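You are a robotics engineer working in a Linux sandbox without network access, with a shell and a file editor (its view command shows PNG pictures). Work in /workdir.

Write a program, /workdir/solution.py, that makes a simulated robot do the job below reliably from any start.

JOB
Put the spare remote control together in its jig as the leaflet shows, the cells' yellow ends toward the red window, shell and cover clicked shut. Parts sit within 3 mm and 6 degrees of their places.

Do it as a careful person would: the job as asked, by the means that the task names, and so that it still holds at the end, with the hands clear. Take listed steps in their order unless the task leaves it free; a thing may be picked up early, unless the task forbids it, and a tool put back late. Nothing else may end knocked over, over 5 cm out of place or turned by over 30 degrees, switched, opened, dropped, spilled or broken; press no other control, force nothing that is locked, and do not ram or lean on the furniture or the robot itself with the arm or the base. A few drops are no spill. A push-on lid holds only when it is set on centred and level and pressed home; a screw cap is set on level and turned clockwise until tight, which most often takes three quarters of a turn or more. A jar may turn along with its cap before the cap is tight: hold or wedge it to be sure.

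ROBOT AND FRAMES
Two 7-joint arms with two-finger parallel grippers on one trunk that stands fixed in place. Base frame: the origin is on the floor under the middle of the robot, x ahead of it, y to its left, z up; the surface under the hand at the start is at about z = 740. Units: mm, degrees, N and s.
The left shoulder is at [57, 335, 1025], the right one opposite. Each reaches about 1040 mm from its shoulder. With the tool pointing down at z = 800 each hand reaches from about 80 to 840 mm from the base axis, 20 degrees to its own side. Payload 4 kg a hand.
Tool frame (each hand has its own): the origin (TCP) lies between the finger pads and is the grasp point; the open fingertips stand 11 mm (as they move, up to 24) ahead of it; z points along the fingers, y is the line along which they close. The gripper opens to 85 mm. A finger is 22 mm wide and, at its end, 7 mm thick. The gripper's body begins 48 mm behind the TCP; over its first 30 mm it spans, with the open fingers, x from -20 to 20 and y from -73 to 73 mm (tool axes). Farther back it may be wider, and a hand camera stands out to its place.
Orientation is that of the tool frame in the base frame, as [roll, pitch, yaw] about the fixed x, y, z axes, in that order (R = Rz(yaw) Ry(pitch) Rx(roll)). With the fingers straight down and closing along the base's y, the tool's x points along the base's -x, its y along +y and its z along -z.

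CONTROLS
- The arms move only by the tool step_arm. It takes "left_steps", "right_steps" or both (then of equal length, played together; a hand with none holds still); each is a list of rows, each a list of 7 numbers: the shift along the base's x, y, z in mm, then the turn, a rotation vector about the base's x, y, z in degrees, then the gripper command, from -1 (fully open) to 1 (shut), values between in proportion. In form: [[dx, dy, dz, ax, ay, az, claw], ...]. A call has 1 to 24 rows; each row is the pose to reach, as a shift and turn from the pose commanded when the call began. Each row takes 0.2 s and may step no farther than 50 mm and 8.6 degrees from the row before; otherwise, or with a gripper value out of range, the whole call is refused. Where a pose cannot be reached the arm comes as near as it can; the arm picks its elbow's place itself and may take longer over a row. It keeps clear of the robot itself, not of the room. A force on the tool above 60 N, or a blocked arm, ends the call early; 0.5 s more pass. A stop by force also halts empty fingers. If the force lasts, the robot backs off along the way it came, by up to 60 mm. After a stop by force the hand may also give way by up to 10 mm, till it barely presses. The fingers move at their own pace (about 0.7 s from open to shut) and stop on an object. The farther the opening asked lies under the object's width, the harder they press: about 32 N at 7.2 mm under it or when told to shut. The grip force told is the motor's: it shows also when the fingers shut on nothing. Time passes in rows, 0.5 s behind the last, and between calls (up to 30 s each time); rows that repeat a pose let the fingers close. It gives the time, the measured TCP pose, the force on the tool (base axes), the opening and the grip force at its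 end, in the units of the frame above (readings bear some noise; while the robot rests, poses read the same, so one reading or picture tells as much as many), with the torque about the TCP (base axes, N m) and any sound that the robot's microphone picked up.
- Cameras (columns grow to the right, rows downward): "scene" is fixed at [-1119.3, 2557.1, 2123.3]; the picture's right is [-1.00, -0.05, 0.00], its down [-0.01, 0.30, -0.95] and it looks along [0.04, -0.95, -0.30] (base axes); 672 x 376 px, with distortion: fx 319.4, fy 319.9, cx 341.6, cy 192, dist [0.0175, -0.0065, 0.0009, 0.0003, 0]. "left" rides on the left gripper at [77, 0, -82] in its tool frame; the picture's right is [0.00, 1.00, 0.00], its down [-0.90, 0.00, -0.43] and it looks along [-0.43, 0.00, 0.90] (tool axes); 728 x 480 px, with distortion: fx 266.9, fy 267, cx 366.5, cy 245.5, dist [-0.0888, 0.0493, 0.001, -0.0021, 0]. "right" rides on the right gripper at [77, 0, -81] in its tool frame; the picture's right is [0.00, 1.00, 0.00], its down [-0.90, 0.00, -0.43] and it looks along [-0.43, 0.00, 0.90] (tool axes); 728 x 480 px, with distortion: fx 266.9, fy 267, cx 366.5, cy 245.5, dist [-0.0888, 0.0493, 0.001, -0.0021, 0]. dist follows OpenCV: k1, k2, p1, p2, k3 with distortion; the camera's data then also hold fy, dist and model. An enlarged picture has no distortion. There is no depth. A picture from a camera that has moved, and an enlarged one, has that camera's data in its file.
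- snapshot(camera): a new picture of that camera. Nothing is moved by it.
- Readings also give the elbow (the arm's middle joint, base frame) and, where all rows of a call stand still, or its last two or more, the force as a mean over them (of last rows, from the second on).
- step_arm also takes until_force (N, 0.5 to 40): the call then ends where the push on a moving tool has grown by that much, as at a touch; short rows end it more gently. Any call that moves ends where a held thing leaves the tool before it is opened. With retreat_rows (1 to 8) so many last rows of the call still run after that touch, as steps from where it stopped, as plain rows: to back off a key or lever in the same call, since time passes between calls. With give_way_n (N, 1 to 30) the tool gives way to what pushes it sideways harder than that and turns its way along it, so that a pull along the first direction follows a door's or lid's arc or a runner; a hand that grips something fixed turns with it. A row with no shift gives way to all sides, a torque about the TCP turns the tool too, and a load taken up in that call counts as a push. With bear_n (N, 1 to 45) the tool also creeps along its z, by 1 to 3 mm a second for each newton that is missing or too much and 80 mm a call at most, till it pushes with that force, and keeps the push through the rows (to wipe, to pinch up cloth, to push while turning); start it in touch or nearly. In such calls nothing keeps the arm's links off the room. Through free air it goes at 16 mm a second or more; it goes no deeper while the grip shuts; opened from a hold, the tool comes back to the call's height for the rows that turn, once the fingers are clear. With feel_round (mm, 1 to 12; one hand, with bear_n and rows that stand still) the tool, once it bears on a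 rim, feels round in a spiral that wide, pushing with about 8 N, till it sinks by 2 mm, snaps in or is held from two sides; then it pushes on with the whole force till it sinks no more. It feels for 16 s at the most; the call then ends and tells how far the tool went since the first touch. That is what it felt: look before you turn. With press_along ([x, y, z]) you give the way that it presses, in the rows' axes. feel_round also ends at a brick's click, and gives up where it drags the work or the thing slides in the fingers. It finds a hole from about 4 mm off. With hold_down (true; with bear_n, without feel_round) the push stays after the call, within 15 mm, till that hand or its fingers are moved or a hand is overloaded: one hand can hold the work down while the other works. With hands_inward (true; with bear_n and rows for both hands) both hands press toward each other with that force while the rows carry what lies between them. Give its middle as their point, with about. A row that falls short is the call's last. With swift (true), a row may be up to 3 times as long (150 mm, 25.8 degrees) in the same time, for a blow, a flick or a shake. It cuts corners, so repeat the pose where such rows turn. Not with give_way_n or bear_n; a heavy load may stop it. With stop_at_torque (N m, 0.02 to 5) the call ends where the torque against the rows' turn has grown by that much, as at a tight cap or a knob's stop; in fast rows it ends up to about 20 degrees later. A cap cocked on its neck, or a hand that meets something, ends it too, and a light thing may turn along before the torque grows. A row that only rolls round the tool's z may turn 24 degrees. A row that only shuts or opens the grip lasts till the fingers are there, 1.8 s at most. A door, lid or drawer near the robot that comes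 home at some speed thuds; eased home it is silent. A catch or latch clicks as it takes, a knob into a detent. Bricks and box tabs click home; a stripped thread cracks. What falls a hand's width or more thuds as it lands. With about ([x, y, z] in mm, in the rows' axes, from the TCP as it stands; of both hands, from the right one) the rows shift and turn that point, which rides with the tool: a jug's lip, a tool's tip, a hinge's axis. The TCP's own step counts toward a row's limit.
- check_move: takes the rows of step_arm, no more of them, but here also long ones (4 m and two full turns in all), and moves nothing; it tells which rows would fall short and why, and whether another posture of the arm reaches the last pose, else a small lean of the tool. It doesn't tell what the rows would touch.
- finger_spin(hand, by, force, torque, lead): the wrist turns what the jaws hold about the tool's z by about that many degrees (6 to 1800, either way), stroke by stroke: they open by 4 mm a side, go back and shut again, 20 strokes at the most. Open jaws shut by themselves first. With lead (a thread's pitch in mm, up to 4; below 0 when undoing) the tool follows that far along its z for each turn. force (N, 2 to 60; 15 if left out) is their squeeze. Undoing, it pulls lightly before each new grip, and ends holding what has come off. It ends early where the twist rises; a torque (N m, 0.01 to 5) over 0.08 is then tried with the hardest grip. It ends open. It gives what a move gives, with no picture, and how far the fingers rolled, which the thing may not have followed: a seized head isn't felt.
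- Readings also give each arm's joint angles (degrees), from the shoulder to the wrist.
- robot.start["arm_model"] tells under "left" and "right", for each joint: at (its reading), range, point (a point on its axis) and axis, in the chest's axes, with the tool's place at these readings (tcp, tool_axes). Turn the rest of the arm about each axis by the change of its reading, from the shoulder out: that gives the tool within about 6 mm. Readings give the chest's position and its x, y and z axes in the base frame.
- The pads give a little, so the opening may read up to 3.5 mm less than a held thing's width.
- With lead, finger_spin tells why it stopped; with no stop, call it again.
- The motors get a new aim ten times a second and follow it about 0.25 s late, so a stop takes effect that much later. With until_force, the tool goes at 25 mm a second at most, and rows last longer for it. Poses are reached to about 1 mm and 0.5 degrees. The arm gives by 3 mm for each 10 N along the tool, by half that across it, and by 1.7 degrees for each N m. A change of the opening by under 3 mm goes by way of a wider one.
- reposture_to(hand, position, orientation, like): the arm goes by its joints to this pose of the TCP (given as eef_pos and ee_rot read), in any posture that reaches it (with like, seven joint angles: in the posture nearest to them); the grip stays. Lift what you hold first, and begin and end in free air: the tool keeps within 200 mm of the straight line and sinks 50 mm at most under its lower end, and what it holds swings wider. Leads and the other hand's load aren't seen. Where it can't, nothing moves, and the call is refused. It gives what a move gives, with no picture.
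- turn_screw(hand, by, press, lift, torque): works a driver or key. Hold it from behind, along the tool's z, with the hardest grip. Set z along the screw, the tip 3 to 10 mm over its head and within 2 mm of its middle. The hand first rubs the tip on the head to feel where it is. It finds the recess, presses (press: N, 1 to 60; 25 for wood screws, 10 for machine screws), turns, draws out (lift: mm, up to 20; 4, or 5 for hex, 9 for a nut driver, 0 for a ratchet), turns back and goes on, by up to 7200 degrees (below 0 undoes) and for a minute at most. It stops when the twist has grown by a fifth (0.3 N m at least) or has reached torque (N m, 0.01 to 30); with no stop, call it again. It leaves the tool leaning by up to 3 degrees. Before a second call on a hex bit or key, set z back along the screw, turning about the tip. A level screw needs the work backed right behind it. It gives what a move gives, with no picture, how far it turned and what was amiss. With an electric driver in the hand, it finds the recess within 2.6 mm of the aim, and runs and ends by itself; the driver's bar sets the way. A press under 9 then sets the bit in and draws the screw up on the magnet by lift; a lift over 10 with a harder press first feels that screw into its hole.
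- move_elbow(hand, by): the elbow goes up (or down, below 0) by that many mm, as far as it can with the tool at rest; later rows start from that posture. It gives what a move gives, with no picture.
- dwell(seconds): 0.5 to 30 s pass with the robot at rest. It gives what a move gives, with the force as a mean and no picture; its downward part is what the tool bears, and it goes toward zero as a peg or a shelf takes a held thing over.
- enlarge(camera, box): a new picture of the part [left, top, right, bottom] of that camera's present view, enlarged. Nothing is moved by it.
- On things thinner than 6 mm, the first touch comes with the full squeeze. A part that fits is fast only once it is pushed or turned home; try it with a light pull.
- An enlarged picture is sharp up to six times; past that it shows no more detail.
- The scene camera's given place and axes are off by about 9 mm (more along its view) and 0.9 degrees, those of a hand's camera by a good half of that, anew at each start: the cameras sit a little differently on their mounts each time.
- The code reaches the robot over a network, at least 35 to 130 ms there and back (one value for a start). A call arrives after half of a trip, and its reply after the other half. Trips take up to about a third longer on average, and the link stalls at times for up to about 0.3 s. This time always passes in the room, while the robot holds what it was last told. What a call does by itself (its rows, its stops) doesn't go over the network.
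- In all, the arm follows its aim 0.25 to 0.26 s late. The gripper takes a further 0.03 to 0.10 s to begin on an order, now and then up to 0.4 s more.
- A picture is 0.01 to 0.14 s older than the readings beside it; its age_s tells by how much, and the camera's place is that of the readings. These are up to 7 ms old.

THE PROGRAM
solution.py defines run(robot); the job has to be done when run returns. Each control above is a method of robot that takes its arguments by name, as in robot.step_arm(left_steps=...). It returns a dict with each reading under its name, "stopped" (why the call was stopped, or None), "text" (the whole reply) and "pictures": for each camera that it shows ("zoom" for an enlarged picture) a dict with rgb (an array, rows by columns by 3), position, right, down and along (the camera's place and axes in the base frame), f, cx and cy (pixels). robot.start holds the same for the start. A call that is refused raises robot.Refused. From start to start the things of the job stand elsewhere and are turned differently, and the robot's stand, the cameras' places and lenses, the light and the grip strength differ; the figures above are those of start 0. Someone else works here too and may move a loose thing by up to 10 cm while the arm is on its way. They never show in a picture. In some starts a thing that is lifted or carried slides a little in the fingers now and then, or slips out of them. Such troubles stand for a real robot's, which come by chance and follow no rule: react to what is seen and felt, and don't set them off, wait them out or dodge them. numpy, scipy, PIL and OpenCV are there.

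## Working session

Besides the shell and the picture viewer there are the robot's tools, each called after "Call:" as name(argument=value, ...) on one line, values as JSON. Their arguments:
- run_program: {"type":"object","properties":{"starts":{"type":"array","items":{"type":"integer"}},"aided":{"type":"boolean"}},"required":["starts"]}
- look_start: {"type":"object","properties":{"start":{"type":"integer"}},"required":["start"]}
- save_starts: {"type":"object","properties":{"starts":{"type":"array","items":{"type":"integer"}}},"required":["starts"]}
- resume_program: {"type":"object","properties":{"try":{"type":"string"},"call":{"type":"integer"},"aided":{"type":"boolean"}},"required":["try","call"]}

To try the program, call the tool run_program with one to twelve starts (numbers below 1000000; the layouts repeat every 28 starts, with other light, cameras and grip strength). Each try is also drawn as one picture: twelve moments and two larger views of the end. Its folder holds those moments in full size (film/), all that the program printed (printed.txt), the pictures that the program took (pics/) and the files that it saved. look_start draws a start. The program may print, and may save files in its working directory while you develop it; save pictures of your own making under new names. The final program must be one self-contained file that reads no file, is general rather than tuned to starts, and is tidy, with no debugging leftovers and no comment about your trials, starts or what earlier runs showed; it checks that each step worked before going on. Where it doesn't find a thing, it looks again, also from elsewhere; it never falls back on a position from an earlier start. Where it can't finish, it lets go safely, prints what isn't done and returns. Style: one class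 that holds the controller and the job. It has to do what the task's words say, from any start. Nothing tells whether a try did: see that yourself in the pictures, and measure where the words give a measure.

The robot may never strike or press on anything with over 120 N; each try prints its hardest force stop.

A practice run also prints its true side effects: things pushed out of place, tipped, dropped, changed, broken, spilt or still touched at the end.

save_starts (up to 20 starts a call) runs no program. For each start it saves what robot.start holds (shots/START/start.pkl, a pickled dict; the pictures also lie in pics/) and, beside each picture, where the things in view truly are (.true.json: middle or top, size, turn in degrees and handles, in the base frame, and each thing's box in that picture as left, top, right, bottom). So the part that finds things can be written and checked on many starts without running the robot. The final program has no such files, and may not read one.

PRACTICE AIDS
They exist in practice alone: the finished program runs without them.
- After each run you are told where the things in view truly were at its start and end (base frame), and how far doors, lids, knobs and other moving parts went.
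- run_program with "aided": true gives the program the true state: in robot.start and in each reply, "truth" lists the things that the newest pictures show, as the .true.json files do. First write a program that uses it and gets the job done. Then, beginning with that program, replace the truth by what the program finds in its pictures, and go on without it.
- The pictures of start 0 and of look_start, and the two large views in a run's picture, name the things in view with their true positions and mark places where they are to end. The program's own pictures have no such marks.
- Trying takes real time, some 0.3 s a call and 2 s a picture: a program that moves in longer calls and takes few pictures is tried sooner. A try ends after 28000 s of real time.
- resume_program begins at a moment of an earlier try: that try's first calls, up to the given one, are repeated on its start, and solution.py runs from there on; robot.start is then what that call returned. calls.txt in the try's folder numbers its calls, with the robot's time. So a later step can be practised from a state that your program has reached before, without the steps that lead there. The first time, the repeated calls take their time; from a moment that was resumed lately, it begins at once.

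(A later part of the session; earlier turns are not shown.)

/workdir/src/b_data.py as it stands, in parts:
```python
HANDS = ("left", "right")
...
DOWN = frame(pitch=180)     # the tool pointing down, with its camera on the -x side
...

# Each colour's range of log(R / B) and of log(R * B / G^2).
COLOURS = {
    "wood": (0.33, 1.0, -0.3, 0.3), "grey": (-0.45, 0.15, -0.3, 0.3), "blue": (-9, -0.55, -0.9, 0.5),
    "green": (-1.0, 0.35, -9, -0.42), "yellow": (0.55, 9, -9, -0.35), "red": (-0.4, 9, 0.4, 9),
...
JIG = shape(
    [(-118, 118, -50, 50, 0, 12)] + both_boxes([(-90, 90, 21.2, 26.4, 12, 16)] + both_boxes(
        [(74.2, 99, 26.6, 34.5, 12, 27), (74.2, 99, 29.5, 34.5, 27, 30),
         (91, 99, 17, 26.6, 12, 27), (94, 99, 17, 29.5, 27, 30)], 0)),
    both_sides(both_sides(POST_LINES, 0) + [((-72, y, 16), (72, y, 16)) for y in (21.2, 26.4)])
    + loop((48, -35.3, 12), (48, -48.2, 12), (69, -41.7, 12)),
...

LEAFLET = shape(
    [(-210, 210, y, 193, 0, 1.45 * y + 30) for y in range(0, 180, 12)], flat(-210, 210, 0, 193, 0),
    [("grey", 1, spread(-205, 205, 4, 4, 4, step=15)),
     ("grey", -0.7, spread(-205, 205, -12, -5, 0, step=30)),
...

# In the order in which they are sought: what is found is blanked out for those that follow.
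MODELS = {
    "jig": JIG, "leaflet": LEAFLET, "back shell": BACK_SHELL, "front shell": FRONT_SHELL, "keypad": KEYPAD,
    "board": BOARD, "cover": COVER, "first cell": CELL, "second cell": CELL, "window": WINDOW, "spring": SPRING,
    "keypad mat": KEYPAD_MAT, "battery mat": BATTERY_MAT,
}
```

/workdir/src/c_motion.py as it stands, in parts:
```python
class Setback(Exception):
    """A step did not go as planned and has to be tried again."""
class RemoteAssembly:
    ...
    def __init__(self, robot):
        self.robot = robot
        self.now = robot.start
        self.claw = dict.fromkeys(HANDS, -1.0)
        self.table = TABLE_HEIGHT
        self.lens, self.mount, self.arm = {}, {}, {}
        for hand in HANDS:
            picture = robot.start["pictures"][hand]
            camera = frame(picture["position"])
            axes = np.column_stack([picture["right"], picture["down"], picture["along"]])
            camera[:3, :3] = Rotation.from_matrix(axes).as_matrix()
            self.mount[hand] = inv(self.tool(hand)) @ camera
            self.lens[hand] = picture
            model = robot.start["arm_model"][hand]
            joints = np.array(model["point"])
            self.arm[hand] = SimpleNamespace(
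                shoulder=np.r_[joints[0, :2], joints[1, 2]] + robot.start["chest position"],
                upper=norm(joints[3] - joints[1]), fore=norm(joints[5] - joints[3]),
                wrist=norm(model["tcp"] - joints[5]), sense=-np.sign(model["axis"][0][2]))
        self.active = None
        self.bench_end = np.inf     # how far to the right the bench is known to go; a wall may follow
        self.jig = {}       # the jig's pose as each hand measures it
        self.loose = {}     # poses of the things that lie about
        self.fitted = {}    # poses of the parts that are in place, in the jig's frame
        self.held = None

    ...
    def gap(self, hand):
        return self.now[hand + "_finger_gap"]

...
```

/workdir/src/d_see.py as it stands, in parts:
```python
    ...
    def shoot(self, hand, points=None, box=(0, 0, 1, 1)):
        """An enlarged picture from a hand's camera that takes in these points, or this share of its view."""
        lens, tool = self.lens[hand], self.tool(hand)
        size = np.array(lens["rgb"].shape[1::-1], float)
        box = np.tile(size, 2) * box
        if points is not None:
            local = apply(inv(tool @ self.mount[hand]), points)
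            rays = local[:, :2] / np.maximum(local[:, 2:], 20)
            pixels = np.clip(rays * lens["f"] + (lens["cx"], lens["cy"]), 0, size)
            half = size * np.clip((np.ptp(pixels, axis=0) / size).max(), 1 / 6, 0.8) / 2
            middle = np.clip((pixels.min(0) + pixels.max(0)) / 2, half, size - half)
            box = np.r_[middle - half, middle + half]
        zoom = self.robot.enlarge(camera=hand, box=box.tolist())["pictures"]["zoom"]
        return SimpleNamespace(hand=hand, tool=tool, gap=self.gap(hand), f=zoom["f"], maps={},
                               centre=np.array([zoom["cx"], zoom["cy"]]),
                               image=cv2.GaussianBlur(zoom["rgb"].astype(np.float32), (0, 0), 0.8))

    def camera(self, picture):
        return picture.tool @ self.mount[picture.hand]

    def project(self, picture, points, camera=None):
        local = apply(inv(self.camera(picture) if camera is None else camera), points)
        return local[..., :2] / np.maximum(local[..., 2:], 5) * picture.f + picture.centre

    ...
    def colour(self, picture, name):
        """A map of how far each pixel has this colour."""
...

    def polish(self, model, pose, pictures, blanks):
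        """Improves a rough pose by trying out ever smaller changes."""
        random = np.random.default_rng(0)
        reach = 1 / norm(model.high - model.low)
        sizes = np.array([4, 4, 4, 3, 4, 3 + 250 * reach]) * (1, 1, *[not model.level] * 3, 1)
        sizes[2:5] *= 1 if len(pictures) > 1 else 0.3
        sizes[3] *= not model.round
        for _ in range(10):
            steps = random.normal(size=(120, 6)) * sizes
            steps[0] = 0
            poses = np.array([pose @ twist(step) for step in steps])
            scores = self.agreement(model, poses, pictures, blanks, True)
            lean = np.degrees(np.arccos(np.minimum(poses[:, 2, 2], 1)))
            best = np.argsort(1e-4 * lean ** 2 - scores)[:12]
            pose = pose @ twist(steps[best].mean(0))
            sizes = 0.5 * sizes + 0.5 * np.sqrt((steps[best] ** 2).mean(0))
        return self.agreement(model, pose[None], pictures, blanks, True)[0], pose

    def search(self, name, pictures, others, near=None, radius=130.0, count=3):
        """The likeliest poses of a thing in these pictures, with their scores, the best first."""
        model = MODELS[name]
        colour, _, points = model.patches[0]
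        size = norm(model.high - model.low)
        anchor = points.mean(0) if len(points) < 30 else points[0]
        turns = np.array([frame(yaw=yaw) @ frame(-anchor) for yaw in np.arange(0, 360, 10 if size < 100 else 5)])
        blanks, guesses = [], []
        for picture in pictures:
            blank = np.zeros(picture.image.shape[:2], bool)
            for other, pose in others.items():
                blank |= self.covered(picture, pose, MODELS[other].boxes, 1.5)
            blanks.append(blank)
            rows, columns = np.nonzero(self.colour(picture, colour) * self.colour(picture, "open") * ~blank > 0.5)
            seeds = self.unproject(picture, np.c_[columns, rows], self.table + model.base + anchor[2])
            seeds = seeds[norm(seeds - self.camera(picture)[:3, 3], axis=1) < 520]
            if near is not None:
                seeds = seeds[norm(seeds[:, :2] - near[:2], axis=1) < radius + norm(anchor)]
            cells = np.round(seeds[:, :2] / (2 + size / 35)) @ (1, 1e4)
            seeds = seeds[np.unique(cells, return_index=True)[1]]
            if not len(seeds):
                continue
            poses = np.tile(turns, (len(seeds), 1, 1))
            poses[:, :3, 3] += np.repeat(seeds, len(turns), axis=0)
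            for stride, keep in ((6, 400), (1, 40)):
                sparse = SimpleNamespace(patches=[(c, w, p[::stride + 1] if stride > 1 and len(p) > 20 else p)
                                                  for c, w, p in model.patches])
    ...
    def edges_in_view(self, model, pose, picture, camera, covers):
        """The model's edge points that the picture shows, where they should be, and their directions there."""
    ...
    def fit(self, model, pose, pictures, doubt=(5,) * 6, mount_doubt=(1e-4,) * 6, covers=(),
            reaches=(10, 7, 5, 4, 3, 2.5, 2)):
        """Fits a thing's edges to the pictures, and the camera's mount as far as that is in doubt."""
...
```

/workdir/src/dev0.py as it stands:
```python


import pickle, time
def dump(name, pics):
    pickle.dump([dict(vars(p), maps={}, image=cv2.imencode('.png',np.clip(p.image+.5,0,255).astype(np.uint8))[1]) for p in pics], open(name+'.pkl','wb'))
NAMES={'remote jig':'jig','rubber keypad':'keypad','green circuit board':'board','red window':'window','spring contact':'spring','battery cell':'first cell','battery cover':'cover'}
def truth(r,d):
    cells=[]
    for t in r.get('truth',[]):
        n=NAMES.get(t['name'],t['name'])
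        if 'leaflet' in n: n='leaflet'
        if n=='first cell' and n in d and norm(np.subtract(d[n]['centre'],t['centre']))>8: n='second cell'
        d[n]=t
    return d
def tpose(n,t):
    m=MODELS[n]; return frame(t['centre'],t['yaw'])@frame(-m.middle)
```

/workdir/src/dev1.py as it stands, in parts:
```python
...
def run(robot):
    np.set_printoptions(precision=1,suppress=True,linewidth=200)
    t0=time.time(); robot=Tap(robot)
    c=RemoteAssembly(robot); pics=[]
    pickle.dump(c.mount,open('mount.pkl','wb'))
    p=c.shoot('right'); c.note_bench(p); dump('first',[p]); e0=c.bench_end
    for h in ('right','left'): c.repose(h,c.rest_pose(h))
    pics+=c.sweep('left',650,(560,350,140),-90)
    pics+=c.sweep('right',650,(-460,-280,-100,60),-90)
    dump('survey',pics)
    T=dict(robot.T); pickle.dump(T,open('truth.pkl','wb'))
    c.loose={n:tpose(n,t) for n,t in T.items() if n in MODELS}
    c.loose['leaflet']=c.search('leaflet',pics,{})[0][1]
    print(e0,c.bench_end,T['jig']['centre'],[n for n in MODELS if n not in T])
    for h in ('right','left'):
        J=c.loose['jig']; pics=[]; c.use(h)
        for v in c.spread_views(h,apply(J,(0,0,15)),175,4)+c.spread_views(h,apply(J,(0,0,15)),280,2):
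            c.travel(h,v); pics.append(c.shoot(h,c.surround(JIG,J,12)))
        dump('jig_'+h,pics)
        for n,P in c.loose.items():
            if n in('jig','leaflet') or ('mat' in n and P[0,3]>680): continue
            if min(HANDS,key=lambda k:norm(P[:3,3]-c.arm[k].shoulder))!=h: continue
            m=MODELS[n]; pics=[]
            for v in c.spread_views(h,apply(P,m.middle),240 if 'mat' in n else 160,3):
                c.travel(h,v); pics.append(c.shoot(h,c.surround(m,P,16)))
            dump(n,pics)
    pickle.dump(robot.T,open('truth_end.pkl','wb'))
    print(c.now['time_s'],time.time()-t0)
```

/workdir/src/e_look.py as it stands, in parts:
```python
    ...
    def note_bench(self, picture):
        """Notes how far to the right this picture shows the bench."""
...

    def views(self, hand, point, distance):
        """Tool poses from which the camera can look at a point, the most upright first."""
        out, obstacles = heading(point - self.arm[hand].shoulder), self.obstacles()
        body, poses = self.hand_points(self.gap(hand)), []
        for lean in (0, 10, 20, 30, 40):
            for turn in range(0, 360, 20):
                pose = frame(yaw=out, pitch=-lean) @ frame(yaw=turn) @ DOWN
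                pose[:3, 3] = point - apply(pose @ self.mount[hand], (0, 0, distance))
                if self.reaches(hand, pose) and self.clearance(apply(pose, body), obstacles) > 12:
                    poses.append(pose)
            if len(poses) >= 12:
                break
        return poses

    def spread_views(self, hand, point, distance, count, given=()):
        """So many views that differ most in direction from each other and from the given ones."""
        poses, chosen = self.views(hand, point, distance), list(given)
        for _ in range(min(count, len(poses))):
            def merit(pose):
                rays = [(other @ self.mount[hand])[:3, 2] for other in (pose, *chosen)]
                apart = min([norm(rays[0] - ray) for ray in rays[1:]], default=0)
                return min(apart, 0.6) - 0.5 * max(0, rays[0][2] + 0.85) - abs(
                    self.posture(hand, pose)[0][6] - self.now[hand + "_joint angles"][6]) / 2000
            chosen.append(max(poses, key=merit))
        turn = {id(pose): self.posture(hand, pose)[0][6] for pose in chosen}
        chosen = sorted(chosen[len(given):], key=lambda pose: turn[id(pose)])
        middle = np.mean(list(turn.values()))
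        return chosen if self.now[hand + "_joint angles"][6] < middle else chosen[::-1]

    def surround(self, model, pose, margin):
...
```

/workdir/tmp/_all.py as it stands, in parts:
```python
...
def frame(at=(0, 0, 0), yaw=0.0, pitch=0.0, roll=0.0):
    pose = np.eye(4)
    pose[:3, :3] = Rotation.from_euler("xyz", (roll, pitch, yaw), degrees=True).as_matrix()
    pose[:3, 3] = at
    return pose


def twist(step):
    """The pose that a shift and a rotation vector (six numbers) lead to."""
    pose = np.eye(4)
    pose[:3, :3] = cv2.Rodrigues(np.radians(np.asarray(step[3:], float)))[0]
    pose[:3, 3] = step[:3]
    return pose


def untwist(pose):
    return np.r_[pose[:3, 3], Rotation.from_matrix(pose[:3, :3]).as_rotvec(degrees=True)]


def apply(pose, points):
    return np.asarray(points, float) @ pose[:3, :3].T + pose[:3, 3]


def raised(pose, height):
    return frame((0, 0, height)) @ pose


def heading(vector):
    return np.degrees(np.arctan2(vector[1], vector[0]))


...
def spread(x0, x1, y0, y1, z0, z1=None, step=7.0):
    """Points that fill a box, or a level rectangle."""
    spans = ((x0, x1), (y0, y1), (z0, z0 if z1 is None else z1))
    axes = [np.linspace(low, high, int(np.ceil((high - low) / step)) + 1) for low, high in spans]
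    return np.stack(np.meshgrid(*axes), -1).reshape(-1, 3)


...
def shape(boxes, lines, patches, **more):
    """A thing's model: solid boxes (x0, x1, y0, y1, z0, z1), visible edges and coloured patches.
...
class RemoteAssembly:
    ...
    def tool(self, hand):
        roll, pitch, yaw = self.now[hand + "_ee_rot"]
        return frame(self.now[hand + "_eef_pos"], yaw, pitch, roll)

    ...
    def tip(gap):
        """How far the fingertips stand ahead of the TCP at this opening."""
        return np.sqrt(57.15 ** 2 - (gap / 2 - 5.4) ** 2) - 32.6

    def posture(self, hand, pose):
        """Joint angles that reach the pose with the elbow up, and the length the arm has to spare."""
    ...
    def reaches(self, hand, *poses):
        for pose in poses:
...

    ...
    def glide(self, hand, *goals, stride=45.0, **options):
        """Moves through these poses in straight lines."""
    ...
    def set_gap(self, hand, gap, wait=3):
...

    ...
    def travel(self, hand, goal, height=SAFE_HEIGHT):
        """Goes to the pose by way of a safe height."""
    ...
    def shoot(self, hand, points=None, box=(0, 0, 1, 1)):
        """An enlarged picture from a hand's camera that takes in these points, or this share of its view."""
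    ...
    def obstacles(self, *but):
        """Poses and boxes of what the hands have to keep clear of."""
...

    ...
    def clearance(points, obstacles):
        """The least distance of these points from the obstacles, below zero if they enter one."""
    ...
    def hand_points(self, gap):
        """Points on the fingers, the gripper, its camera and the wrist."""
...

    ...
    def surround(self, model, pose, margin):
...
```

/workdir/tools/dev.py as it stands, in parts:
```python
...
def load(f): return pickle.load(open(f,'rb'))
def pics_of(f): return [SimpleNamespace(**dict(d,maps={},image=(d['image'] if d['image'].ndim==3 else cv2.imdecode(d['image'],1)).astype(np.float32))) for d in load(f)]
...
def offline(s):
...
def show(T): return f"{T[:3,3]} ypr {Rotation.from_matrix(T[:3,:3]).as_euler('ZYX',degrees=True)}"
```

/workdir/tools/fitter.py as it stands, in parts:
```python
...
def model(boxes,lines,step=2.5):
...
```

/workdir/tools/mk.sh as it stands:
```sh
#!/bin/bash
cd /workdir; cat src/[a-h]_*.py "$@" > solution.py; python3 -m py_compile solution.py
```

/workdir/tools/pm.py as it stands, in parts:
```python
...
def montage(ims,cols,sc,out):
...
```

```bash
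cd /workdir; python3 - <<'EOF'
s=open('src/d_see.py').read()
s=s.replace('''        return SimpleNamespace(hand=hand, tool=tool, gap=self.gap(hand), f=zoom["f"], maps={},
                               centre=np.array([zoom["cx"], zoom["cy"]]),
                               image=cv2.GaussianBlur(zoom["rgb"].astype(np.float32), (0, 0), 0.8))
''','''        image = cv2.GaussianBlur(zoom["rgb"].astype(np.float32), (0, 0), 0.8) * self.balance[hand]
        return SimpleNamespace(hand=hand, tool=tool, gap=self.gap(hand), image=image, maps={},
                               f=zoom["f"], centre=np.array([zoom["cx"], zoom["cy"]]))

    @staticmethod
    def white_balance(image):
        """Gains for red, green and blue that give the mats their true colour."""
        red, green, blue = image.reshape(-1, 3).T + 2.0
        mat = (blue > 1.8 * red) & (blue > 60) & (blue < 240)
        if mat.sum() < 500:
            return np.ones(3, np.float32)
        return np.float32([0.59 * np.median(green[mat] / red[mat]), 1, 1.39 * np.median(green[mat] / blue[mat])])
''')
s=s.replace('''        anchor = points.mean(0) if len(points) < 30 else points[0]
        turns = np.array([frame(yaw=yaw) @ frame(-anchor) for yaw in np.arange(0, 360, 10 if size < 100 else 5)])
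''','''        anchor = points[norm(points - points.mean(0), axis=1).argmin()]
        turns = np.array([frame(yaw=yaw) @ frame(-anchor) for yaw in np.arange(0, 360, np.clip(900 / size, 3, 12))])
''')
open('src/d_see.py','w').write(s)
s=open('src/c_motion.py').read()
s=s.replace("self.lens, self.mount, self.arm = {}, {}, {}","self.lens, self.balance, self.mount, self.arm = {}, {}, {}, {}")
s=s.replace("            self.lens[hand] = picture\n","            self.lens[hand], self.balance[hand] = picture, self.white_balance(picture[\"rgb\"])\n")
open('src/c_motion.py','w').write(s)
s=open('src/b_data.py').read()
s=s.replace('"wood": (0.33,','"wood": (0.4,')
open('src/b_data.py','w').write(s)
s=open('src/e_look.py').read()
s+='''    def solve_mount(self, hand, pictures, rough):
        """Works out where a hand's camera really sits from its pictures of the jig, and where the jig is."""
        sights = []
        for picture in pictures:
            blank = np.zeros(picture.image.shape[:2], bool)
            pose = rough
            for _ in range(2):
                pose = self.polish(JIG, pose, [picture], [blank])[1]
            pose = self.fit(JIG, pose, [picture], (5, 5, 5, 1, 1, 3), reaches=(14, 10, 7, 5)).pose
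            found = self.fit(JIG, pose, [picture], (3, 3, 3, 1, 1, 1))
            if found.quality > 0.35:
                sights.append((picture, self.project(picture, apply(found.pose, JIG.corners))))
        if len(sights) < 4:
            raise Setback("the jig is not clearly seen")

        def misses(change):
            corners, shift = apply(rough @ twist(change[:6]), JIG.corners), twist(change[6:])
            return np.concatenate([(self.project(picture, corners, self.camera(picture) @ shift) - pixels).ravel()
                                   for picture, pixels in sights] + [change[6:] / MOUNT_DOUBT, change[3:5] * 3])

        change = least_squares(misses, np.zeros(12), loss="cauchy", f_scale=3).x
        self.mount[hand] = self.mount[hand] @ twist(change[6:])
        found = self.fit(JIG, rough @ twist(change[:6]), pictures, mount_doubt=MOUNT_DOUBT, reaches=(5, 4, 3, 2, 2, 2))
        self.mount[hand] = self.mount[hand] @ found.mount
        return found

'''
open('src/e_look.py','w').write(s)
s=open('src/b_data.py').read()
s=s.replace("\n# Each colour's","MOUNT_DOUBT = np.array([5, 5, 5, 0.6, 0.6, 0.6])    # how far a camera may be off its given place\n\n# Each colour's")
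open('src/b_data.py','w').write(s)
EOF
cat >> tools/dev.py <<'EOF'
def setup(s,run='011',cal=True):
    D=f'/workdir/runs/{run}_start{s}/'; c=offline(s); c.mount=load(D+'mount.pkl'); c.D=D
    for h in HANDS: c.balance[h]=c.white_balance(cv2.imread(D+f'pics/000_{h}.png')[...,::-1])
    if cal: c.mount,c.jig=load(D+'cal.pkl')
    def pics(n):
        if not os.path.exists(D+n+'.pkl'): return []
        P=pics_of(D+n+'.pkl')
        if run=='011':
            for p in P: p.image=p.image*c.balance[p.hand]
        return P
    c.pics=pics
    return c
def draw(c,m,T,p,gamma=.6,covers=()):
    im=(255*np.clip(p.image/np.percentile(p.image,99.5),0,1)**gamma).astype(np.uint8).copy()
    for u in c.edges_in_view(m,T,p,c.camera(p),covers)[1]: cv2.circle(im,(int(u[0]*16),int(u[1]*16)),16,(255,0,255),-1,cv2.LINE_AA,4)
    return im
S11=(0,3,4,5,9,12,16,20,21,22,26,27)
EOF
cat > tmp/cal.py <<'EOF'
exec(open('tools/dev.py').read())
import time
for s in S11:
    c=setup(s,cal=False); P=c.pics('survey'); T=load(c.D+'truth.pkl')
    c.note_bench(c.pics('first')[0]); e0=c.bench_end
    for p in P: c.note_bench(p)
    r=c.search('jig',[p for p in P if p.hand=='left'],{})
    print(s,'bench',np.round([e0,c.bench_end]-np.array(T['jig']['centre'][1])),'jig',np.round([x[0] for x in r],2),r[0][1][:3,3]-tpose('jig',T['jig'])[:3,3])
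    for h in HANDS:
        t0=time.time(); M0=c.mount[h]; pics=c.pics('jig_'+h)
        try: f=c.solve_mount(h,pics,r[0][1])
        except Setback as e: print(h,e,len(pics)); c.jig[h]=r[0][1]; continue
        c.jig[h]=f.pose
        print('  ',h[0],len(pics),'q%.2f'%f.quality,untwist(inv(tpose('jig',T['jig']))@f.pose),untwist(inv(M0)@c.mount[h]),np.array([c.fit(JIG,f.pose,[p],(1e-3,)*6,reaches=(2,)).quality for p in pics]),'%.1f'%(time.time()-t0))
    pickle.dump((c.mount,c.jig),open(c.D+'cal.pkl','wb'))
EOF
python3 tmp/cal.py
```

```text
0 bench [-632. -635.] jig [0.85 0.55 0.52] [-1.71  3.63  0.  ]
   l 6 q0.87 [ 0.02  0.17 -7.69  0.09  0.11  0.2 ] [ 1.01  0.94 -1.44  0.37  0.1  -0.24] [0.89 0.87 0.91 0.83 0.92 0.79] 0.8
   r 6 q0.88 [ 0.01 -0.   -0.95 -0.21 -0.05 -0.02] [ 6.18 -1.4  -5.44 -0.14  0.19  0.59] [0.91 0.87 0.91 0.82 0.85 0.9 ] 0.8
3 bench [-616. -626.] jig [0.85 0.51 0.39] [-3.47 -8.84  0.  ]
   l 6 q0.92 [-0.07  0.13 -0.89 -0.02  0.02 -0.02] [ 3.65 -2.7   8.94  0.43 -0.18 -0.3 ] [0.9  0.93 0.93 0.88 0.92 0.94] 0.8
   r 6 q0.86 [ 0.27 -0.37  2.01 -0.03 -0.12  0.46] [-9.03  2.5  -2.96 -0.26 -0.07 -0.25] [0.87 0.93 0.9  0.84 0.82 0.84] 0.8
4 bench [-638. -638.] jig [0.98 0.56 0.51] [ 3.27 -2.49  0.  ]
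left the jig is not clearly seen 2
right the jig is not clearly seen 2
5 bench [-622. -624.] jig [0.98 0.41 0.36] [-0.79  0.83  0.  ]
   l 6 q0.78 [0.23 0.08 2.24 0.24 0.08 0.12] [ 0.83  0.5  -9.7   0.41  0.17  0.12] [0.73 0.75 0.78 0.78 0.74 0.88] 0.9
   r 6 q0.81 [ 0.18  0.11  1.88 -0.01 -0.06  0.28] [  5.17   1.13 -10.15  -0.04   0.13  -0.45] [0.73 0.85 0.8  0.83 0.86 0.77] 0.8
9 bench [-638. -638.] jig [0.94 0.91 0.46] [0.44 0.25 0.  ]
   l 6 q0.92 [0.21 0.16 5.76 0.01 0.02 0.81] [-3.48  6.55  0.81  0.54  0.4  -0.83] [0.91 0.96 0.94 0.93 0.85 0.93] 0.8
   r 6 q0.90 [ 0.13  0.2  -0.76  0.04 -0.04 -0.09] [-1.14  2.86 -0.78  0.23  1.01 -0.02] [0.91 0.86 0.95 0.91 0.85 0.91] 0.8
12 bench [-632. -632.] jig [0.86 0.37 0.33] [-0.59  9.53  0.  ]
left the jig is not clearly seen 2
right the jig is not clearly seen 2
16 bench [-624. -630.] jig [0.96 0.58 0.37] [-1.09  1.81  0.  ]
left the jig is not clearly seen 2
right the jig is not clearly seen 2
20 bench [-619. -625.] jig [ 0.86  0.4  -0.06] [4.08 5.47 0.  ]
   l 6 q0.42 [-4.08  2.11 -5.71 -1.38  2.25 -0.57] [-0.53  1.45  1.64  1.21 -0.88  0.9 ] [0.46 0.47 0.29 0.37 0.44 0.51] 0.8
   r 6 q0.87 [ 0.21 -0.02 -1.7  -0.01 -0.02 -0.01] [ 2.14  0.27 -0.6  -0.03 -0.33 -0.52] [0.85 0.91 0.92 0.82 0.84 0.87] 0.9
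21 bench [-631. -631.] jig [1.   0.63 0.49] [ 2.3  -0.18  0.  ]
   l 6 q0.86 [-0.09 -0.79  3.72  0.04 -0.05  0.25] [ 0.75 -1.26 -1.51 -0.4  -0.24  0.01] [0.78 0.88 0.85 0.92 0.8  0.92] 0.8
   r 6 q0.84 [ 0.09  0.44 -2.4  -0.12 -0.12  0.23] [ 0.29  0.87  6.4  -0.3   0.55 -0.71] [0.9  0.82 0.87 0.83 0.84 0.81] 0.8
22 bench [-624. -637.] jig [1.   0.45 0.43] [ 4.68 -3.24  0.  ]
   l 6 q0.83 [ 0.17 -0.   -4.28  0.05 -0.02  0.08] [-4.3  -4.29 -3.43  0.37  0.12  0.09] [0.75 0.86 0.81 0.77 0.91 0.84] 0.9
   r 6 q0.86 [ 0.07 -0.08  0.24 -0.02  0.08 -0.03] [-3.1  -2.73 -2.36  0.6  -0.13 -0.06] [0.87 0.81 0.91 0.88 0.84 0.89] 0.9
26 bench [-618. -634.] jig [0.89 0.54 0.51] [-1.94  3.71  0.  ]
   l 6 q0.91 [ 0.2   0.06 -0.41 -0.01  0.1  -0.3 ] [-3.5   1.04  1.86  0.07  0.93  0.08] [0.9  0.92 0.9  0.84 0.96 0.9 ] 0.9
   r 6 q0.91 [ 0.11 -0.   -0.22 -0.06 -0.05  0.26] [-2.23 -4.53 -5.74  0.21 -0.26 -0.64] [0.92 0.93 0.86 0.93 0.92 0.91] 0.8
27 bench [-630. -630.] jig [0.7  0.45 0.24] [ 6.15 13.08  0.  ]
   l 6 q0.43 [ -5.58   0.8  -15.3   -1.47  -2.39   0.76] [-0.89 -4.01 -1.74  0.21 -0.56 -0.51] [0.47 0.4  0.47 0.37 0.3  0.58] 0.8
   r 6 q0.92 [ 0.15 -0.09 -2.25 -0.03 -0.06 -0.26] [-0.23 -6.33 -3.92 -0.2   0.52  0.28] [0.93 0.92 0.94 0.92 0.91 0.92] 0.8
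```

```bash
cd /workdir; cat > tmp/a.py <<'EOF'
exec(open('tools/dev.py').read())
ims=[]
for s in (20,27):
    c=setup(s,cal=False); P=c.pics('survey'); T=load(c.D+'truth.pkl')
    rough=c.search('jig',[p for p in P if p.hand=='left'],{})[0][1]
    for p in c.pics('jig_left'):
        blank=np.zeros((480,728),bool); pose=rough
        for _ in range(2): sc,pose=c.polish(JIG,pose,[p],[blank])
        p1=c.fit(JIG, pose, [p], (5, 5, 5, 1, 1, 3), reaches=(14, 10, 7, 5)).pose
        f=c.fit(JIG,p1,[p],(3,3,3,1,1,1))
        print(s,'%.2f %.2f'%(sc,f.quality),show(pose),show(f.pose)); ims.append(draw(c,JIG,pose,p))
montage(ims,3,.65,'tmp/a.png')
EOF
python3 tmp/a.py
```

```text
20 0.63 0.57 [686.76 -44.58 740.  ] ypr [-89.8   0.    0. ] [684.85 -42.14 742.56] ypr [-88.82   2.66   0.64]
20 0.66 0.54 [684.54 -48.96 740.  ] ypr [-89.54   0.     0.  ] [682.36 -49.69 737.29] ypr [-89.64   0.26  -1.2 ]
20 0.71 0.47 [680.8  -44.96 740.  ] ypr [-90.   0.   0.] [678.97 -45.51 741.68] ypr [-89.6    0.92   0.96]
20 0.70 0.93 [682.68 -42.61 740.  ] ypr [-89.89   0.     0.  ] [686.6  -45.03 726.42] ypr [-89.57  -0.21  -0.06]
20 0.78 0.93 [683.85 -48.58 740.  ] ypr [-89.31   0.     0.  ] [679.72 -59.36 726.19] ypr [-89.57   0.1    0.13]
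20 0.81 0.95 [679.39 -46.76 740.  ] ypr [-89.45   0.     0.  ] [675.39 -48.04 724.48] ypr [-89.63  -0.03   0.49]
27 0.63 0.53 [588.13 -45.15 740.  ] ypr [-90.03   0.     0.  ] [585.48 -47.48 735.06] ypr [-89.77   1.35  -0.12]
27 0.58 0.34 [579.15 -41.58 740.  ] ypr [-84.54   0.     0.  ] [580.13 -43.47 736.59] ypr [-86.54  -1.3    2.42]
27 0.60 0.94 [577.52 -38.92 740.  ] ypr [-84.89   0.     0.  ] [574.98 -40.43 718.52] ypr [-90.    -0.25   0.38]
27 0.65 0.88 [585.38 -39.2  740.  ] ypr [-89.16   0.     0.  ] [588.76 -43.52 718.13] ypr [-89.94  -0.2    0.37]
27 0.64 0.44 [583.53 -44.46 740.  ] ypr [-88.51   0.     0.  ] [584.8  -47.16 742.93] ypr [-90.19   1.27   0.74]
27 0.66 0.94 [582.69 -45.29 740.  ] ypr [-90.31   0.     0.  ] [575.99 -40.43 718.19] ypr [-90.02  -0.25   0.85]
```

View /workdir/tmp/a.png

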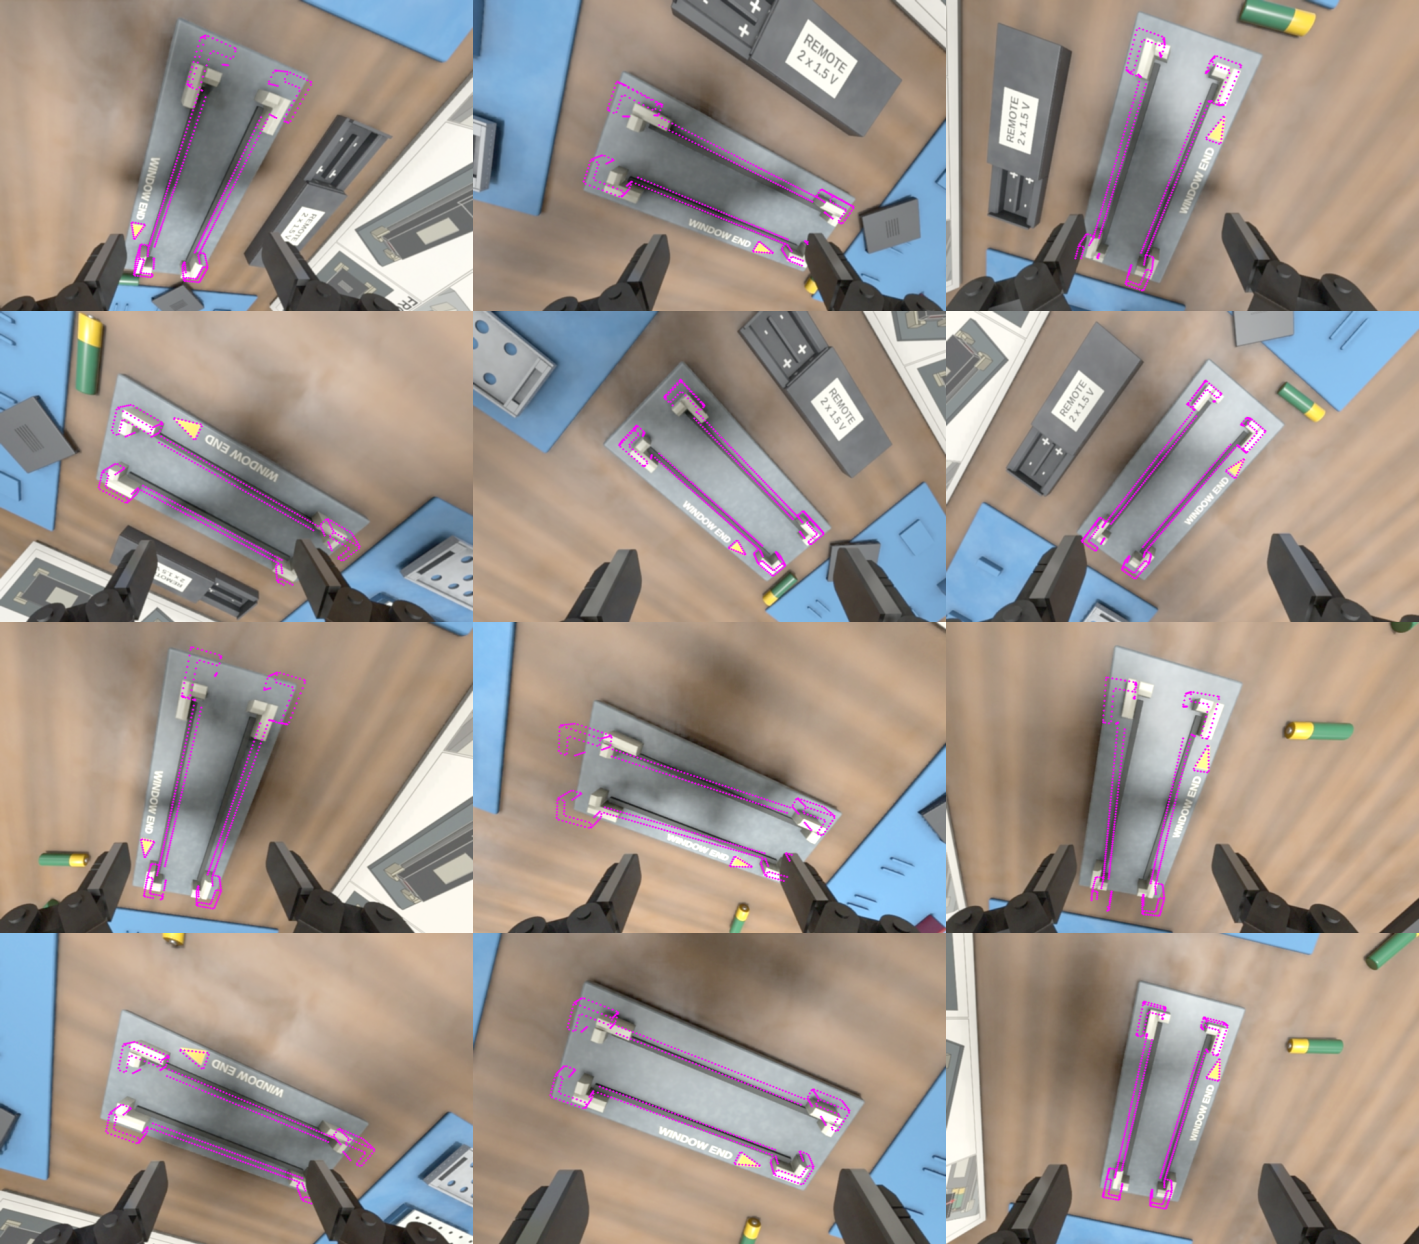

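```bash
cd /workdir; python3 - <<'EOF'
s=open('src/d_see.py').read()
s=s.replace('''    def polish(self, model, pose, pictures, blanks):''','''    def polish(self, model, pose, pictures, blanks, rise=0.0):''')
s=s.replace('''        sizes[3] *= not model.round
''','''        sizes[2:4] = sizes[2] + rise, sizes[3] * (not model.round)
''')
open('src/d_see.py','w').write(s)
s=open('src/e_look.py').read()
s=s.replace('''            for _ in range(2):
                pose = self.polish(JIG, pose, [picture], [blank])[1]
''','''            for rise in (10, 8, 4):
                pose = self.polish(JIG, pose, [picture], [blank], rise)[1]
''').replace("found.quality > 0.35","found.quality > 0.6")
s=s.replace('''    def views(self, hand, point, distance):
        """Tool poses from which the camera can look at a point, the most upright first."""''','''    def views(self, hand, point, distance, sway=0.0):
        """Tool poses from which the camera can look at a point, leaning outward no more than is needed."""''')
s=s.replace("frame(yaw=out, pitch=-lean) @ frame(yaw=turn) @ DOWN","frame(yaw=out, pitch=-lean, roll=sway) @ frame(yaw=turn) @ DOWN")
s=s.replace("def spread_views(self, hand, point, distance, count, given=()):","def spread_views(self, hand, point, distance, count, given=(), sway=0.0):")
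s=s.replace("self.views(hand, point, distance), list(given)","self.views(hand, point, distance, sway), list(given)")
s=s.replace('''        turn = {id(pose): self.posture(hand, pose)[0][6] for pose in chosen}
        chosen = sorted(chosen[len(given):], key=lambda pose: turn[id(pose)])
        middle = np.mean(list(turn.values()))
        return chosen if self.now[hand + "_joint angles"][6] < middle else chosen[::-1]
''','''        side = 1 if self.now[hand + "_joint angles"][6] < 0 else -1
        return sorted(chosen[len(given):], key=lambda pose: side * self.posture(hand, pose)[0][6])
''')
open('src/e_look.py','w').write(s)
s=open('src/b_data.py').read()
s=s.replace("np.array([5, 5, 5, 0.6","np.array([5, 5, 12, 0.6")
open('src/b_data.py','w').write(s)
EOF
python3 tmp/cal.py | grep -v bench
cat > tmp/a.py <<'EOF'
exec(open('tools/dev.py').read())
for s in S11:
    c=setup(s); P=c.pics('survey'); T=load(c.D+'truth.pkl')
    r=c.search('leaflet',P,{'jig':c.jig['left']})
    print(s,[(round(x[0],2),x[1][:2,3].round(),round(heading(x[1][:3,0]))) for x in r[:3]],T['leaflet']['centre'])
EOF
python3 tmp/a.py
```

```text
   l 6 q0.87 [ 0.03  0.17 -5.34  0.09  0.11  0.25] [ 0.96  1.97 -3.57  0.37  0.11 -0.28] [0.9  0.87 0.91 0.85 0.92 0.79] 1.0
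   r 6 q0.87 [ 0.01 -0.   -0.95 -0.21 -0.05 -0.02] [ 6.18 -1.4  -5.45 -0.14  0.19  0.59] [0.91 0.87 0.91 0.82 0.85 0.9 ] 0.9
   l 6 q0.92 [-0.06  0.14 -1.16 -0.02  0.03  0.07] [ 3.64 -2.85  9.19  0.42 -0.18 -0.4 ] [0.9  0.93 0.93 0.88 0.92 0.94] 0.9
   r 6 q0.86 [ 0.52 -0.77  4.66 -0.04 -0.12  0.45] [-9.06  3.67 -5.4  -0.26 -0.06 -0.23] [0.88 0.93 0.9  0.84 0.81 0.83] 0.9
left the jig is not clearly seen 2
right the jig is not clearly seen 2
   l 6 q0.78 [0.23 0.08 2.28 0.24 0.08 0.12] [ 0.83  0.53 -9.74  0.41  0.17  0.12] [0.73 0.75 0.78 0.78 0.74 0.88] 0.9
   r 6 q0.81 [ 0.18  0.11  1.9  -0.   -0.06  0.29] [  5.17   1.14 -10.16  -0.04   0.13  -0.46] [0.74 0.85 0.8  0.83 0.86 0.77] 0.9
   l 6 q0.92 [0.2  0.16 3.29 0.02 0.02 0.8 ] [-3.47  5.47  3.05  0.53  0.4  -0.83] [0.91 0.95 0.94 0.92 0.85 0.93] 0.9
   r 6 q0.90 [ 0.14  0.2   0.18  0.04 -0.04 -0.09] [-1.15  3.25 -1.63  0.23  1.01 -0.02] [0.91 0.85 0.95 0.92 0.85 0.91] 0.9
left the jig is not clearly seen 2
right the jig is not clearly seen 2
left the jig is not clearly seen 2
right the jig is not clearly seen 2
   l 6 q0.90 [-0.04 -0.44  2.38  0.01 -0.14  0.35] [ -4.61  -0.33 -17.83  -0.22   0.26   0.14] [0.87 0.88 0.87 0.94 0.89 0.95] 1.0
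   r 6 q0.87 [ 0.21 -0.02 -1.68 -0.01 -0.02 -0.01] [ 2.14  0.28 -0.62 -0.02 -0.33 -0.52] [0.85 0.91 0.92 0.82 0.84 0.87] 1.0
   l 6 q0.86 [-0.24 -1.14  5.93  0.04 -0.04  0.23] [ 0.78 -0.29 -3.55 -0.4  -0.24  0.03] [0.77 0.87 0.86 0.92 0.81 0.92] 0.9
   r 6 q0.84 [ 0.09  0.44 -2.41 -0.12 -0.11  0.23] [ 0.3   0.86  6.41 -0.3   0.55 -0.71] [0.9  0.82 0.87 0.83 0.84 0.81] 0.9
   l 6 q0.82 [ 0.17  0.01  1.12  0.05 -0.03  0.  ] [-4.27 -1.9  -8.33  0.38  0.11  0.17] [0.76 0.85 0.79 0.77 0.9  0.85] 0.9
   r 6 q0.87 [ 0.08 -0.07  4.12 -0.01  0.08 -0.03] [-3.07 -1.07 -5.86  0.6  -0.13 -0.06] [0.87 0.81 0.91 0.88 0.84 0.89] 0.9
   l 6 q0.91 [ 0.2   0.06 -3.62 -0.    0.08 -0.31] [-3.49 -0.34  4.74  0.07  0.93  0.09] [0.9  0.92 0.9  0.86 0.96 0.91] 0.9
   r 6 q0.91 [ 0.12 -0.01 -0.13 -0.06 -0.05  0.26] [-2.22 -4.48 -5.83  0.21 -0.26 -0.64] [0.92 0.94 0.86 0.93 0.92 0.91] 0.9
   l 6 q0.90 [ 0.14  0.03 -9.52  0.06  0.04 -0.02] [ -4.33  -4.87 -15.81  -0.15   0.47   0.21] [0.8  0.92 0.92 0.9  0.93 0.94] 0.9
   r 6 q0.92 [ 0.16 -0.07  5.81 -0.02 -0.08 -0.25] [ -0.25  -2.86 -11.2   -0.2    0.53   0.27] [0.93 0.92 0.94 0.93 0.91 0.92] 1.0
0 [(np.float64(0.92), array([878.,  99.]), -89), (np.float64(0.69), array([879.,  23.]), -90), (np.float64(0.59), array([446., 729.]), 0)] [975.0, 100.0, 873.0]
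3 [(np.float64(0.96), array([879.,   9.]), -88), (np.float64(0.7), array([876.,  68.]), -88), (np.float64(0.69), array([876.,  73.]), -88)] [971.0, 14.0, 873.0]
4 [(np.float64(0.95), array([933., 144.]), -90), (np.float64(0.95), array([933., 145.]), -91), (np.float64(0.75), array([934.,  88.]), -91)] [1025.0, 150.0, 873.0]
5 [(np.float64(0.94), array([873.,  44.]), -92), (np.float64(0.93), array([872.,  43.]), -91), (np.float64(0.93), array([872.,  43.]), -91)] [967.0, 40.0, 873.0]
9 [(np.float64(0.74), array([780.,   1.]), -90), (np.float64(0.6), array([781.,  29.]), -90), (np.float64(0.56), array([781.,  60.]), -90)] [875.0, 0.0, 873.0]
12 [(np.float64(0.55), array([619., 318.]), -87), (np.float64(0.24), array([ 610., -173.]), 88), (np.float64(0.24), array([ 603., -167.]), -92)] [975.0, 100.0, 873.0]
16 [(np.float64(0.34), array([603., -59.]), 0), (np.float64(0.26), array([617., -51.]), 180), (np.float64(0.24), array([631., -59.]), 0)] [875.0, 100.0, 873.0]
20 [(np.float64(0.98), array([875., -25.]), -90), (np.float64(0.98), array([875., -25.]), -89), (np.float64(0.98), array([875., -25.]), -89)] [970.0, -21.0, 873.0]
21 [(np.float64(0.96), array([934.,  44.]), -90), (np.float64(0.96), array([934.,  43.]), -90), (np.float64(0.96), array([934.,  43.]), -90)] [1025.0, 50.0, 873.0]
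22 [(np.float64(0.92), array([830.,   3.]), -90), (np.float64(0.92), array([830.,   1.]), -90), (np.float64(0.91), array([831.,   0.]), -90)] [925.0, 0.0, 873.0]
26 [(np.float64(0.68), array([752., 309.]), 0), (np.float64(0.45), array([ 540., -212.]), -90), (np.float64(0.43), array([ 947., -102.]), -26)] [923.0, 152.0, 873.0]
27 [(np.float64(0.69), array([772., -50.]), -89), (np.float64(0.69), array([772., -50.]), -89), (np.float64(0.69), array([772., -50.]), -89)] [866.0, -49.0, 873.0]
```

```bash
cd /workdir; python3 - <<'EOF'
s=open('src/b_data.py').read()
s=s.replace('''    "wood": (0.4, 1.0, -0.3, 0.3), "grey": (-0.45, 0.15, -0.3, 0.3), "blue": (-9, -0.55, -0.9, 0.5),
    "green": (-1.0, 0.35, -9, -0.42), "yellow": (0.55, 9, -9, -0.35), "red": (-0.4, 9, 0.4, 9),
''','''    "wood": (0.4, 1.0, -0.3, 0.3), "grey": (-0.45, 0.15, -0.3, 0.3), "pale": (-0.45, 0.36, -0.3, 0.3),
    "blue": (-9, -0.55, -0.9, 0.5), "green": (-1.0, 0.35, -9, -0.42), "yellow": (0.55, 9, -9, -0.35),
    "red": (-0.4, 9, 0.4, 9),
''')
i=s.index('LEAFLET = shape(');j=s.index('# In the order')
s=s[:i]+s[i:j].replace('"grey"','"pale"')+s[j:]
open('src/b_data.py','w').write(s)
EOF
cat > tmp/a.py <<'EOF'
exec(open('tools/dev.py').read())
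for s in S11:
    c=setup(s); P=c.pics('survey'); T=load(c.D+'truth.pkl')
    r=c.search('leaflet',P,{'jig':c.jig['left']},near=c.jig['left'][:3,3],radius=300)
    print(s,[(round(float(x[0]),2),x[1][:2,3].round(),round(heading(x[1][:3,0]))) for x in r[:3]],T['leaflet']['centre'])
EOF
python3 tmp/a.py
python3 - <<'EOF'
s=open('/workdir/src/dev1.py').read()
s=s.replace("c.loose['leaflet']=c.search('leaflet',pics,{})[0][1]","pass")
i=s.index("        for v in c.spread_views(h,apply(J"); j=s.index("        dump('jig_'+h")
s=s[:i]+'''        vs=[]
        for d,n,sw in ((180,3,0),(200,1,25),(200,1,-25),(290,1,0)):
            new=c.spread_views(h,apply(J,(0,0,15)),d,n,vs,sw); vs+=new
            for v in new:
                c.travel(h,v); pics.append(c.shoot(h,c.surround(JIG,J,18)))
        f=c.solve_mount(h,pics,J); c.jig[h]=f.pose
        spot=frame((J[0,3]-130,J[1,3]+(150 if h=='left' else -150),790),-90)@DOWN
        c.set_gap(h,4,0); body=c.hand_points(4)
        for dx in (0,-40,-80,-120,-160):
            sp=frame((dx,0,0))@spot
            if c.clearance(apply(raised(sp,-22),body),c.obstacles()[1:])>8 and c.reaches(h,sp): break
        c.travel(h,sp); c.glide(h,raised(sp,-20)); c.glide(h,raised(sp,-30),stride=2,until_force=4)
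        tp=apply(c.tool(h),(0,0,c.tip(c.gap(h))))
        print(h[0],len(pics),'q%.2f'%f.quality,'jig',untwist(inv(J)@f.pose).round(2).tolist(),'touch z %.2f'%tp[2],'in jig %.2f'%apply(inv(f.pose),tp)[2],c.now[h+'_force'])
        c.glide(h,sp); c.set_gap(h,85,0)
'''+s[j:]
s=s.replace("    print(e0,c.bench_end,T['jig']['centre'],[n for n in MODELS if n not in T])\n","")
s=s.replace("    pickle.dump(robot.T,","    pickle.dump((c.mount,c.jig),open('cal.pkl','wb'))\n    pickle.dump(robot.T,")
s=s.replace("('mat' in n and P[0,3]>680)","'mat' in n")
open('/workdir/src/dev1.py','w').write(s)
EOF
tools/mk.sh src/dev0.py src/dev1.py
```

```text
0 [(0.93, array([875., 101.]), -90), (0.93, array([875., 102.]), -90), (0.91, array([877.,  99.]), -89)] [975.0, 100.0, 873.0]
3 [(0.96, array([878.,  10.]), -89), (0.96, array([878.,  10.]), -88), (0.73, array([876.,  75.]), -89)] [971.0, 14.0, 873.0]
4 [(0.95, array([932., 144.]), -91), (0.94, array([932., 144.]), -90), (0.74, array([935.,  87.]), -89)] [1025.0, 150.0, 873.0]
5 [(0.93, array([871.,  45.]), -92), (0.84, array([873.,  66.]), -92), (0.78, array([873.,  92.]), -92)] [967.0, 40.0, 873.0]
9 [(0.94, array([780.,   3.]), -91), (0.94, array([780.,   3.]), -91), (0.94, array([780.,   3.]), -90)] [875.0, 0.0, 873.0]
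12 [(0.61, array([906., -65.]), -3), (0.48, array([ 597., -189.]), -92), (0.46, array([ 605., -191.]), 88)] [975.0, 100.0, 873.0]
16 [(0.46, array([619., -59.]), 0), (0.46, array([600., -59.]), 0), (0.41, array([600., -51.]), -180)] [875.0, 100.0, 873.0]
20 [(0.97, array([873., -24.]), -90), (0.97, array([874., -24.]), -90), (0.97, array([874., -24.]), -90)] [970.0, -21.0, 873.0]
21 [(0.95, array([933.,  44.]), -90), (0.95, array([933.,  44.]), -90), (0.95, array([932.,  44.]), -90)] [1025.0, 50.0, 873.0]
22 [(0.93, array([829.,   3.]), -90), (0.8, array([831., -27.]), -89), (-0.0, array([ 802., -223.]), 90)] [925.0, 0.0, 873.0]
26 [(0.69, array([541., 450.]), -90), (0.45, array([791., -24.]), -90), (-0.14, array([798., -23.]), 90)] [923.0, 152.0, 873.0]
27 [(0.95, array([770., -48.]), -89), (0.94, array([771., -49.]), -89), (0.93, array([770., -48.]), -89)] [866.0, -49.0, 873.0]
```

```bash
cd /workdir; sed -i 's|cells = np.round(seeds\[:, :2\] / (2 + size / 35))|cells = np.round(seeds[:, :2] / min(2 + size / 35, 7))|' src/d_see.py; python3 - <<'EOF'
s=open('src/b_data.py').read()
s=s.replace('''spread(-205, 205, 4, 4, 4, step=15)),''','''np.vstack([spread(-205, 205, y, y, 1.3 * y, step=25) for y in (4, 12)])),''')
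open('src/b_data.py','w').write(s)
EOF
time python3 tmp/a.py; tools/mk.sh src/dev0.py src/dev1.py
```

```text
0 [(0.94, array([874., 101.]), -90), (0.93, array([874., 101.]), -90), (0.84, array([878.,  76.]), -88)] [975.0, 100.0, 873.0]
3 [(0.97, array([877.,   9.]), -88), (0.97, array([876.,   9.]), -88), (0.87, array([876.,  25.]), -89)] [971.0, 14.0, 873.0]
4 [(0.97, array([931., 144.]), -91), (0.96, array([931., 145.]), -91), (0.7, array([933.,  48.]), -89)] [1025.0, 150.0, 873.0]
5 [(0.93, array([870.,  45.]), -92), (0.82, array([872.,  70.]), -92), (0.77, array([873.,  87.]), -92)] [967.0, 40.0, 873.0]
9 [(0.95, array([778.,   4.]), -91), (0.95, array([779.,   3.]), -91), (0.76, array([779., -46.]), -89)] [875.0, 0.0, 873.0]
12 [(0.9, array([875., 102.]), -91), (0.75, array([876., -75.]), -89), (0.7, array([877., -49.]), -91)] [975.0, 100.0, 873.0]
16 [(1.0, array([774., 100.]), -90), (0.79, array([776., 152.]), -91), (0.76, array([777., 174.]), -92)] [875.0, 100.0, 873.0]
20 [(0.98, array([873., -25.]), -90), (0.98, array([873., -25.]), -90), (0.98, array([873., -25.]), -90)] [970.0, -21.0, 873.0]
21 [(0.96, array([932.,  44.]), -90), (0.85, array([931.,  30.]), -90), (0.74, array([932.,  69.]), -91)] [1025.0, 50.0, 873.0]
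22 [(0.94, array([827.,   3.]), -90), (0.81, array([830., -29.]), -89), (0.78, array([830., -53.]), -89)] [925.0, 0.0, 873.0]
26 [(0.95, array([826., 150.]), -88), (0.95, array([826., 150.]), -89), (0.87, array([827., 127.]), -88)] [923.0, 152.0, 873.0]
27 [(0.95, array([770., -48.]), -90), (0.93, array([771., -48.]), -89), (0.72, array([ 774., -130.]), -88)] [866.0, -49.0, 873.0]
real	0m20.106s
user	0m23.460s
sys	0m1.979s
```

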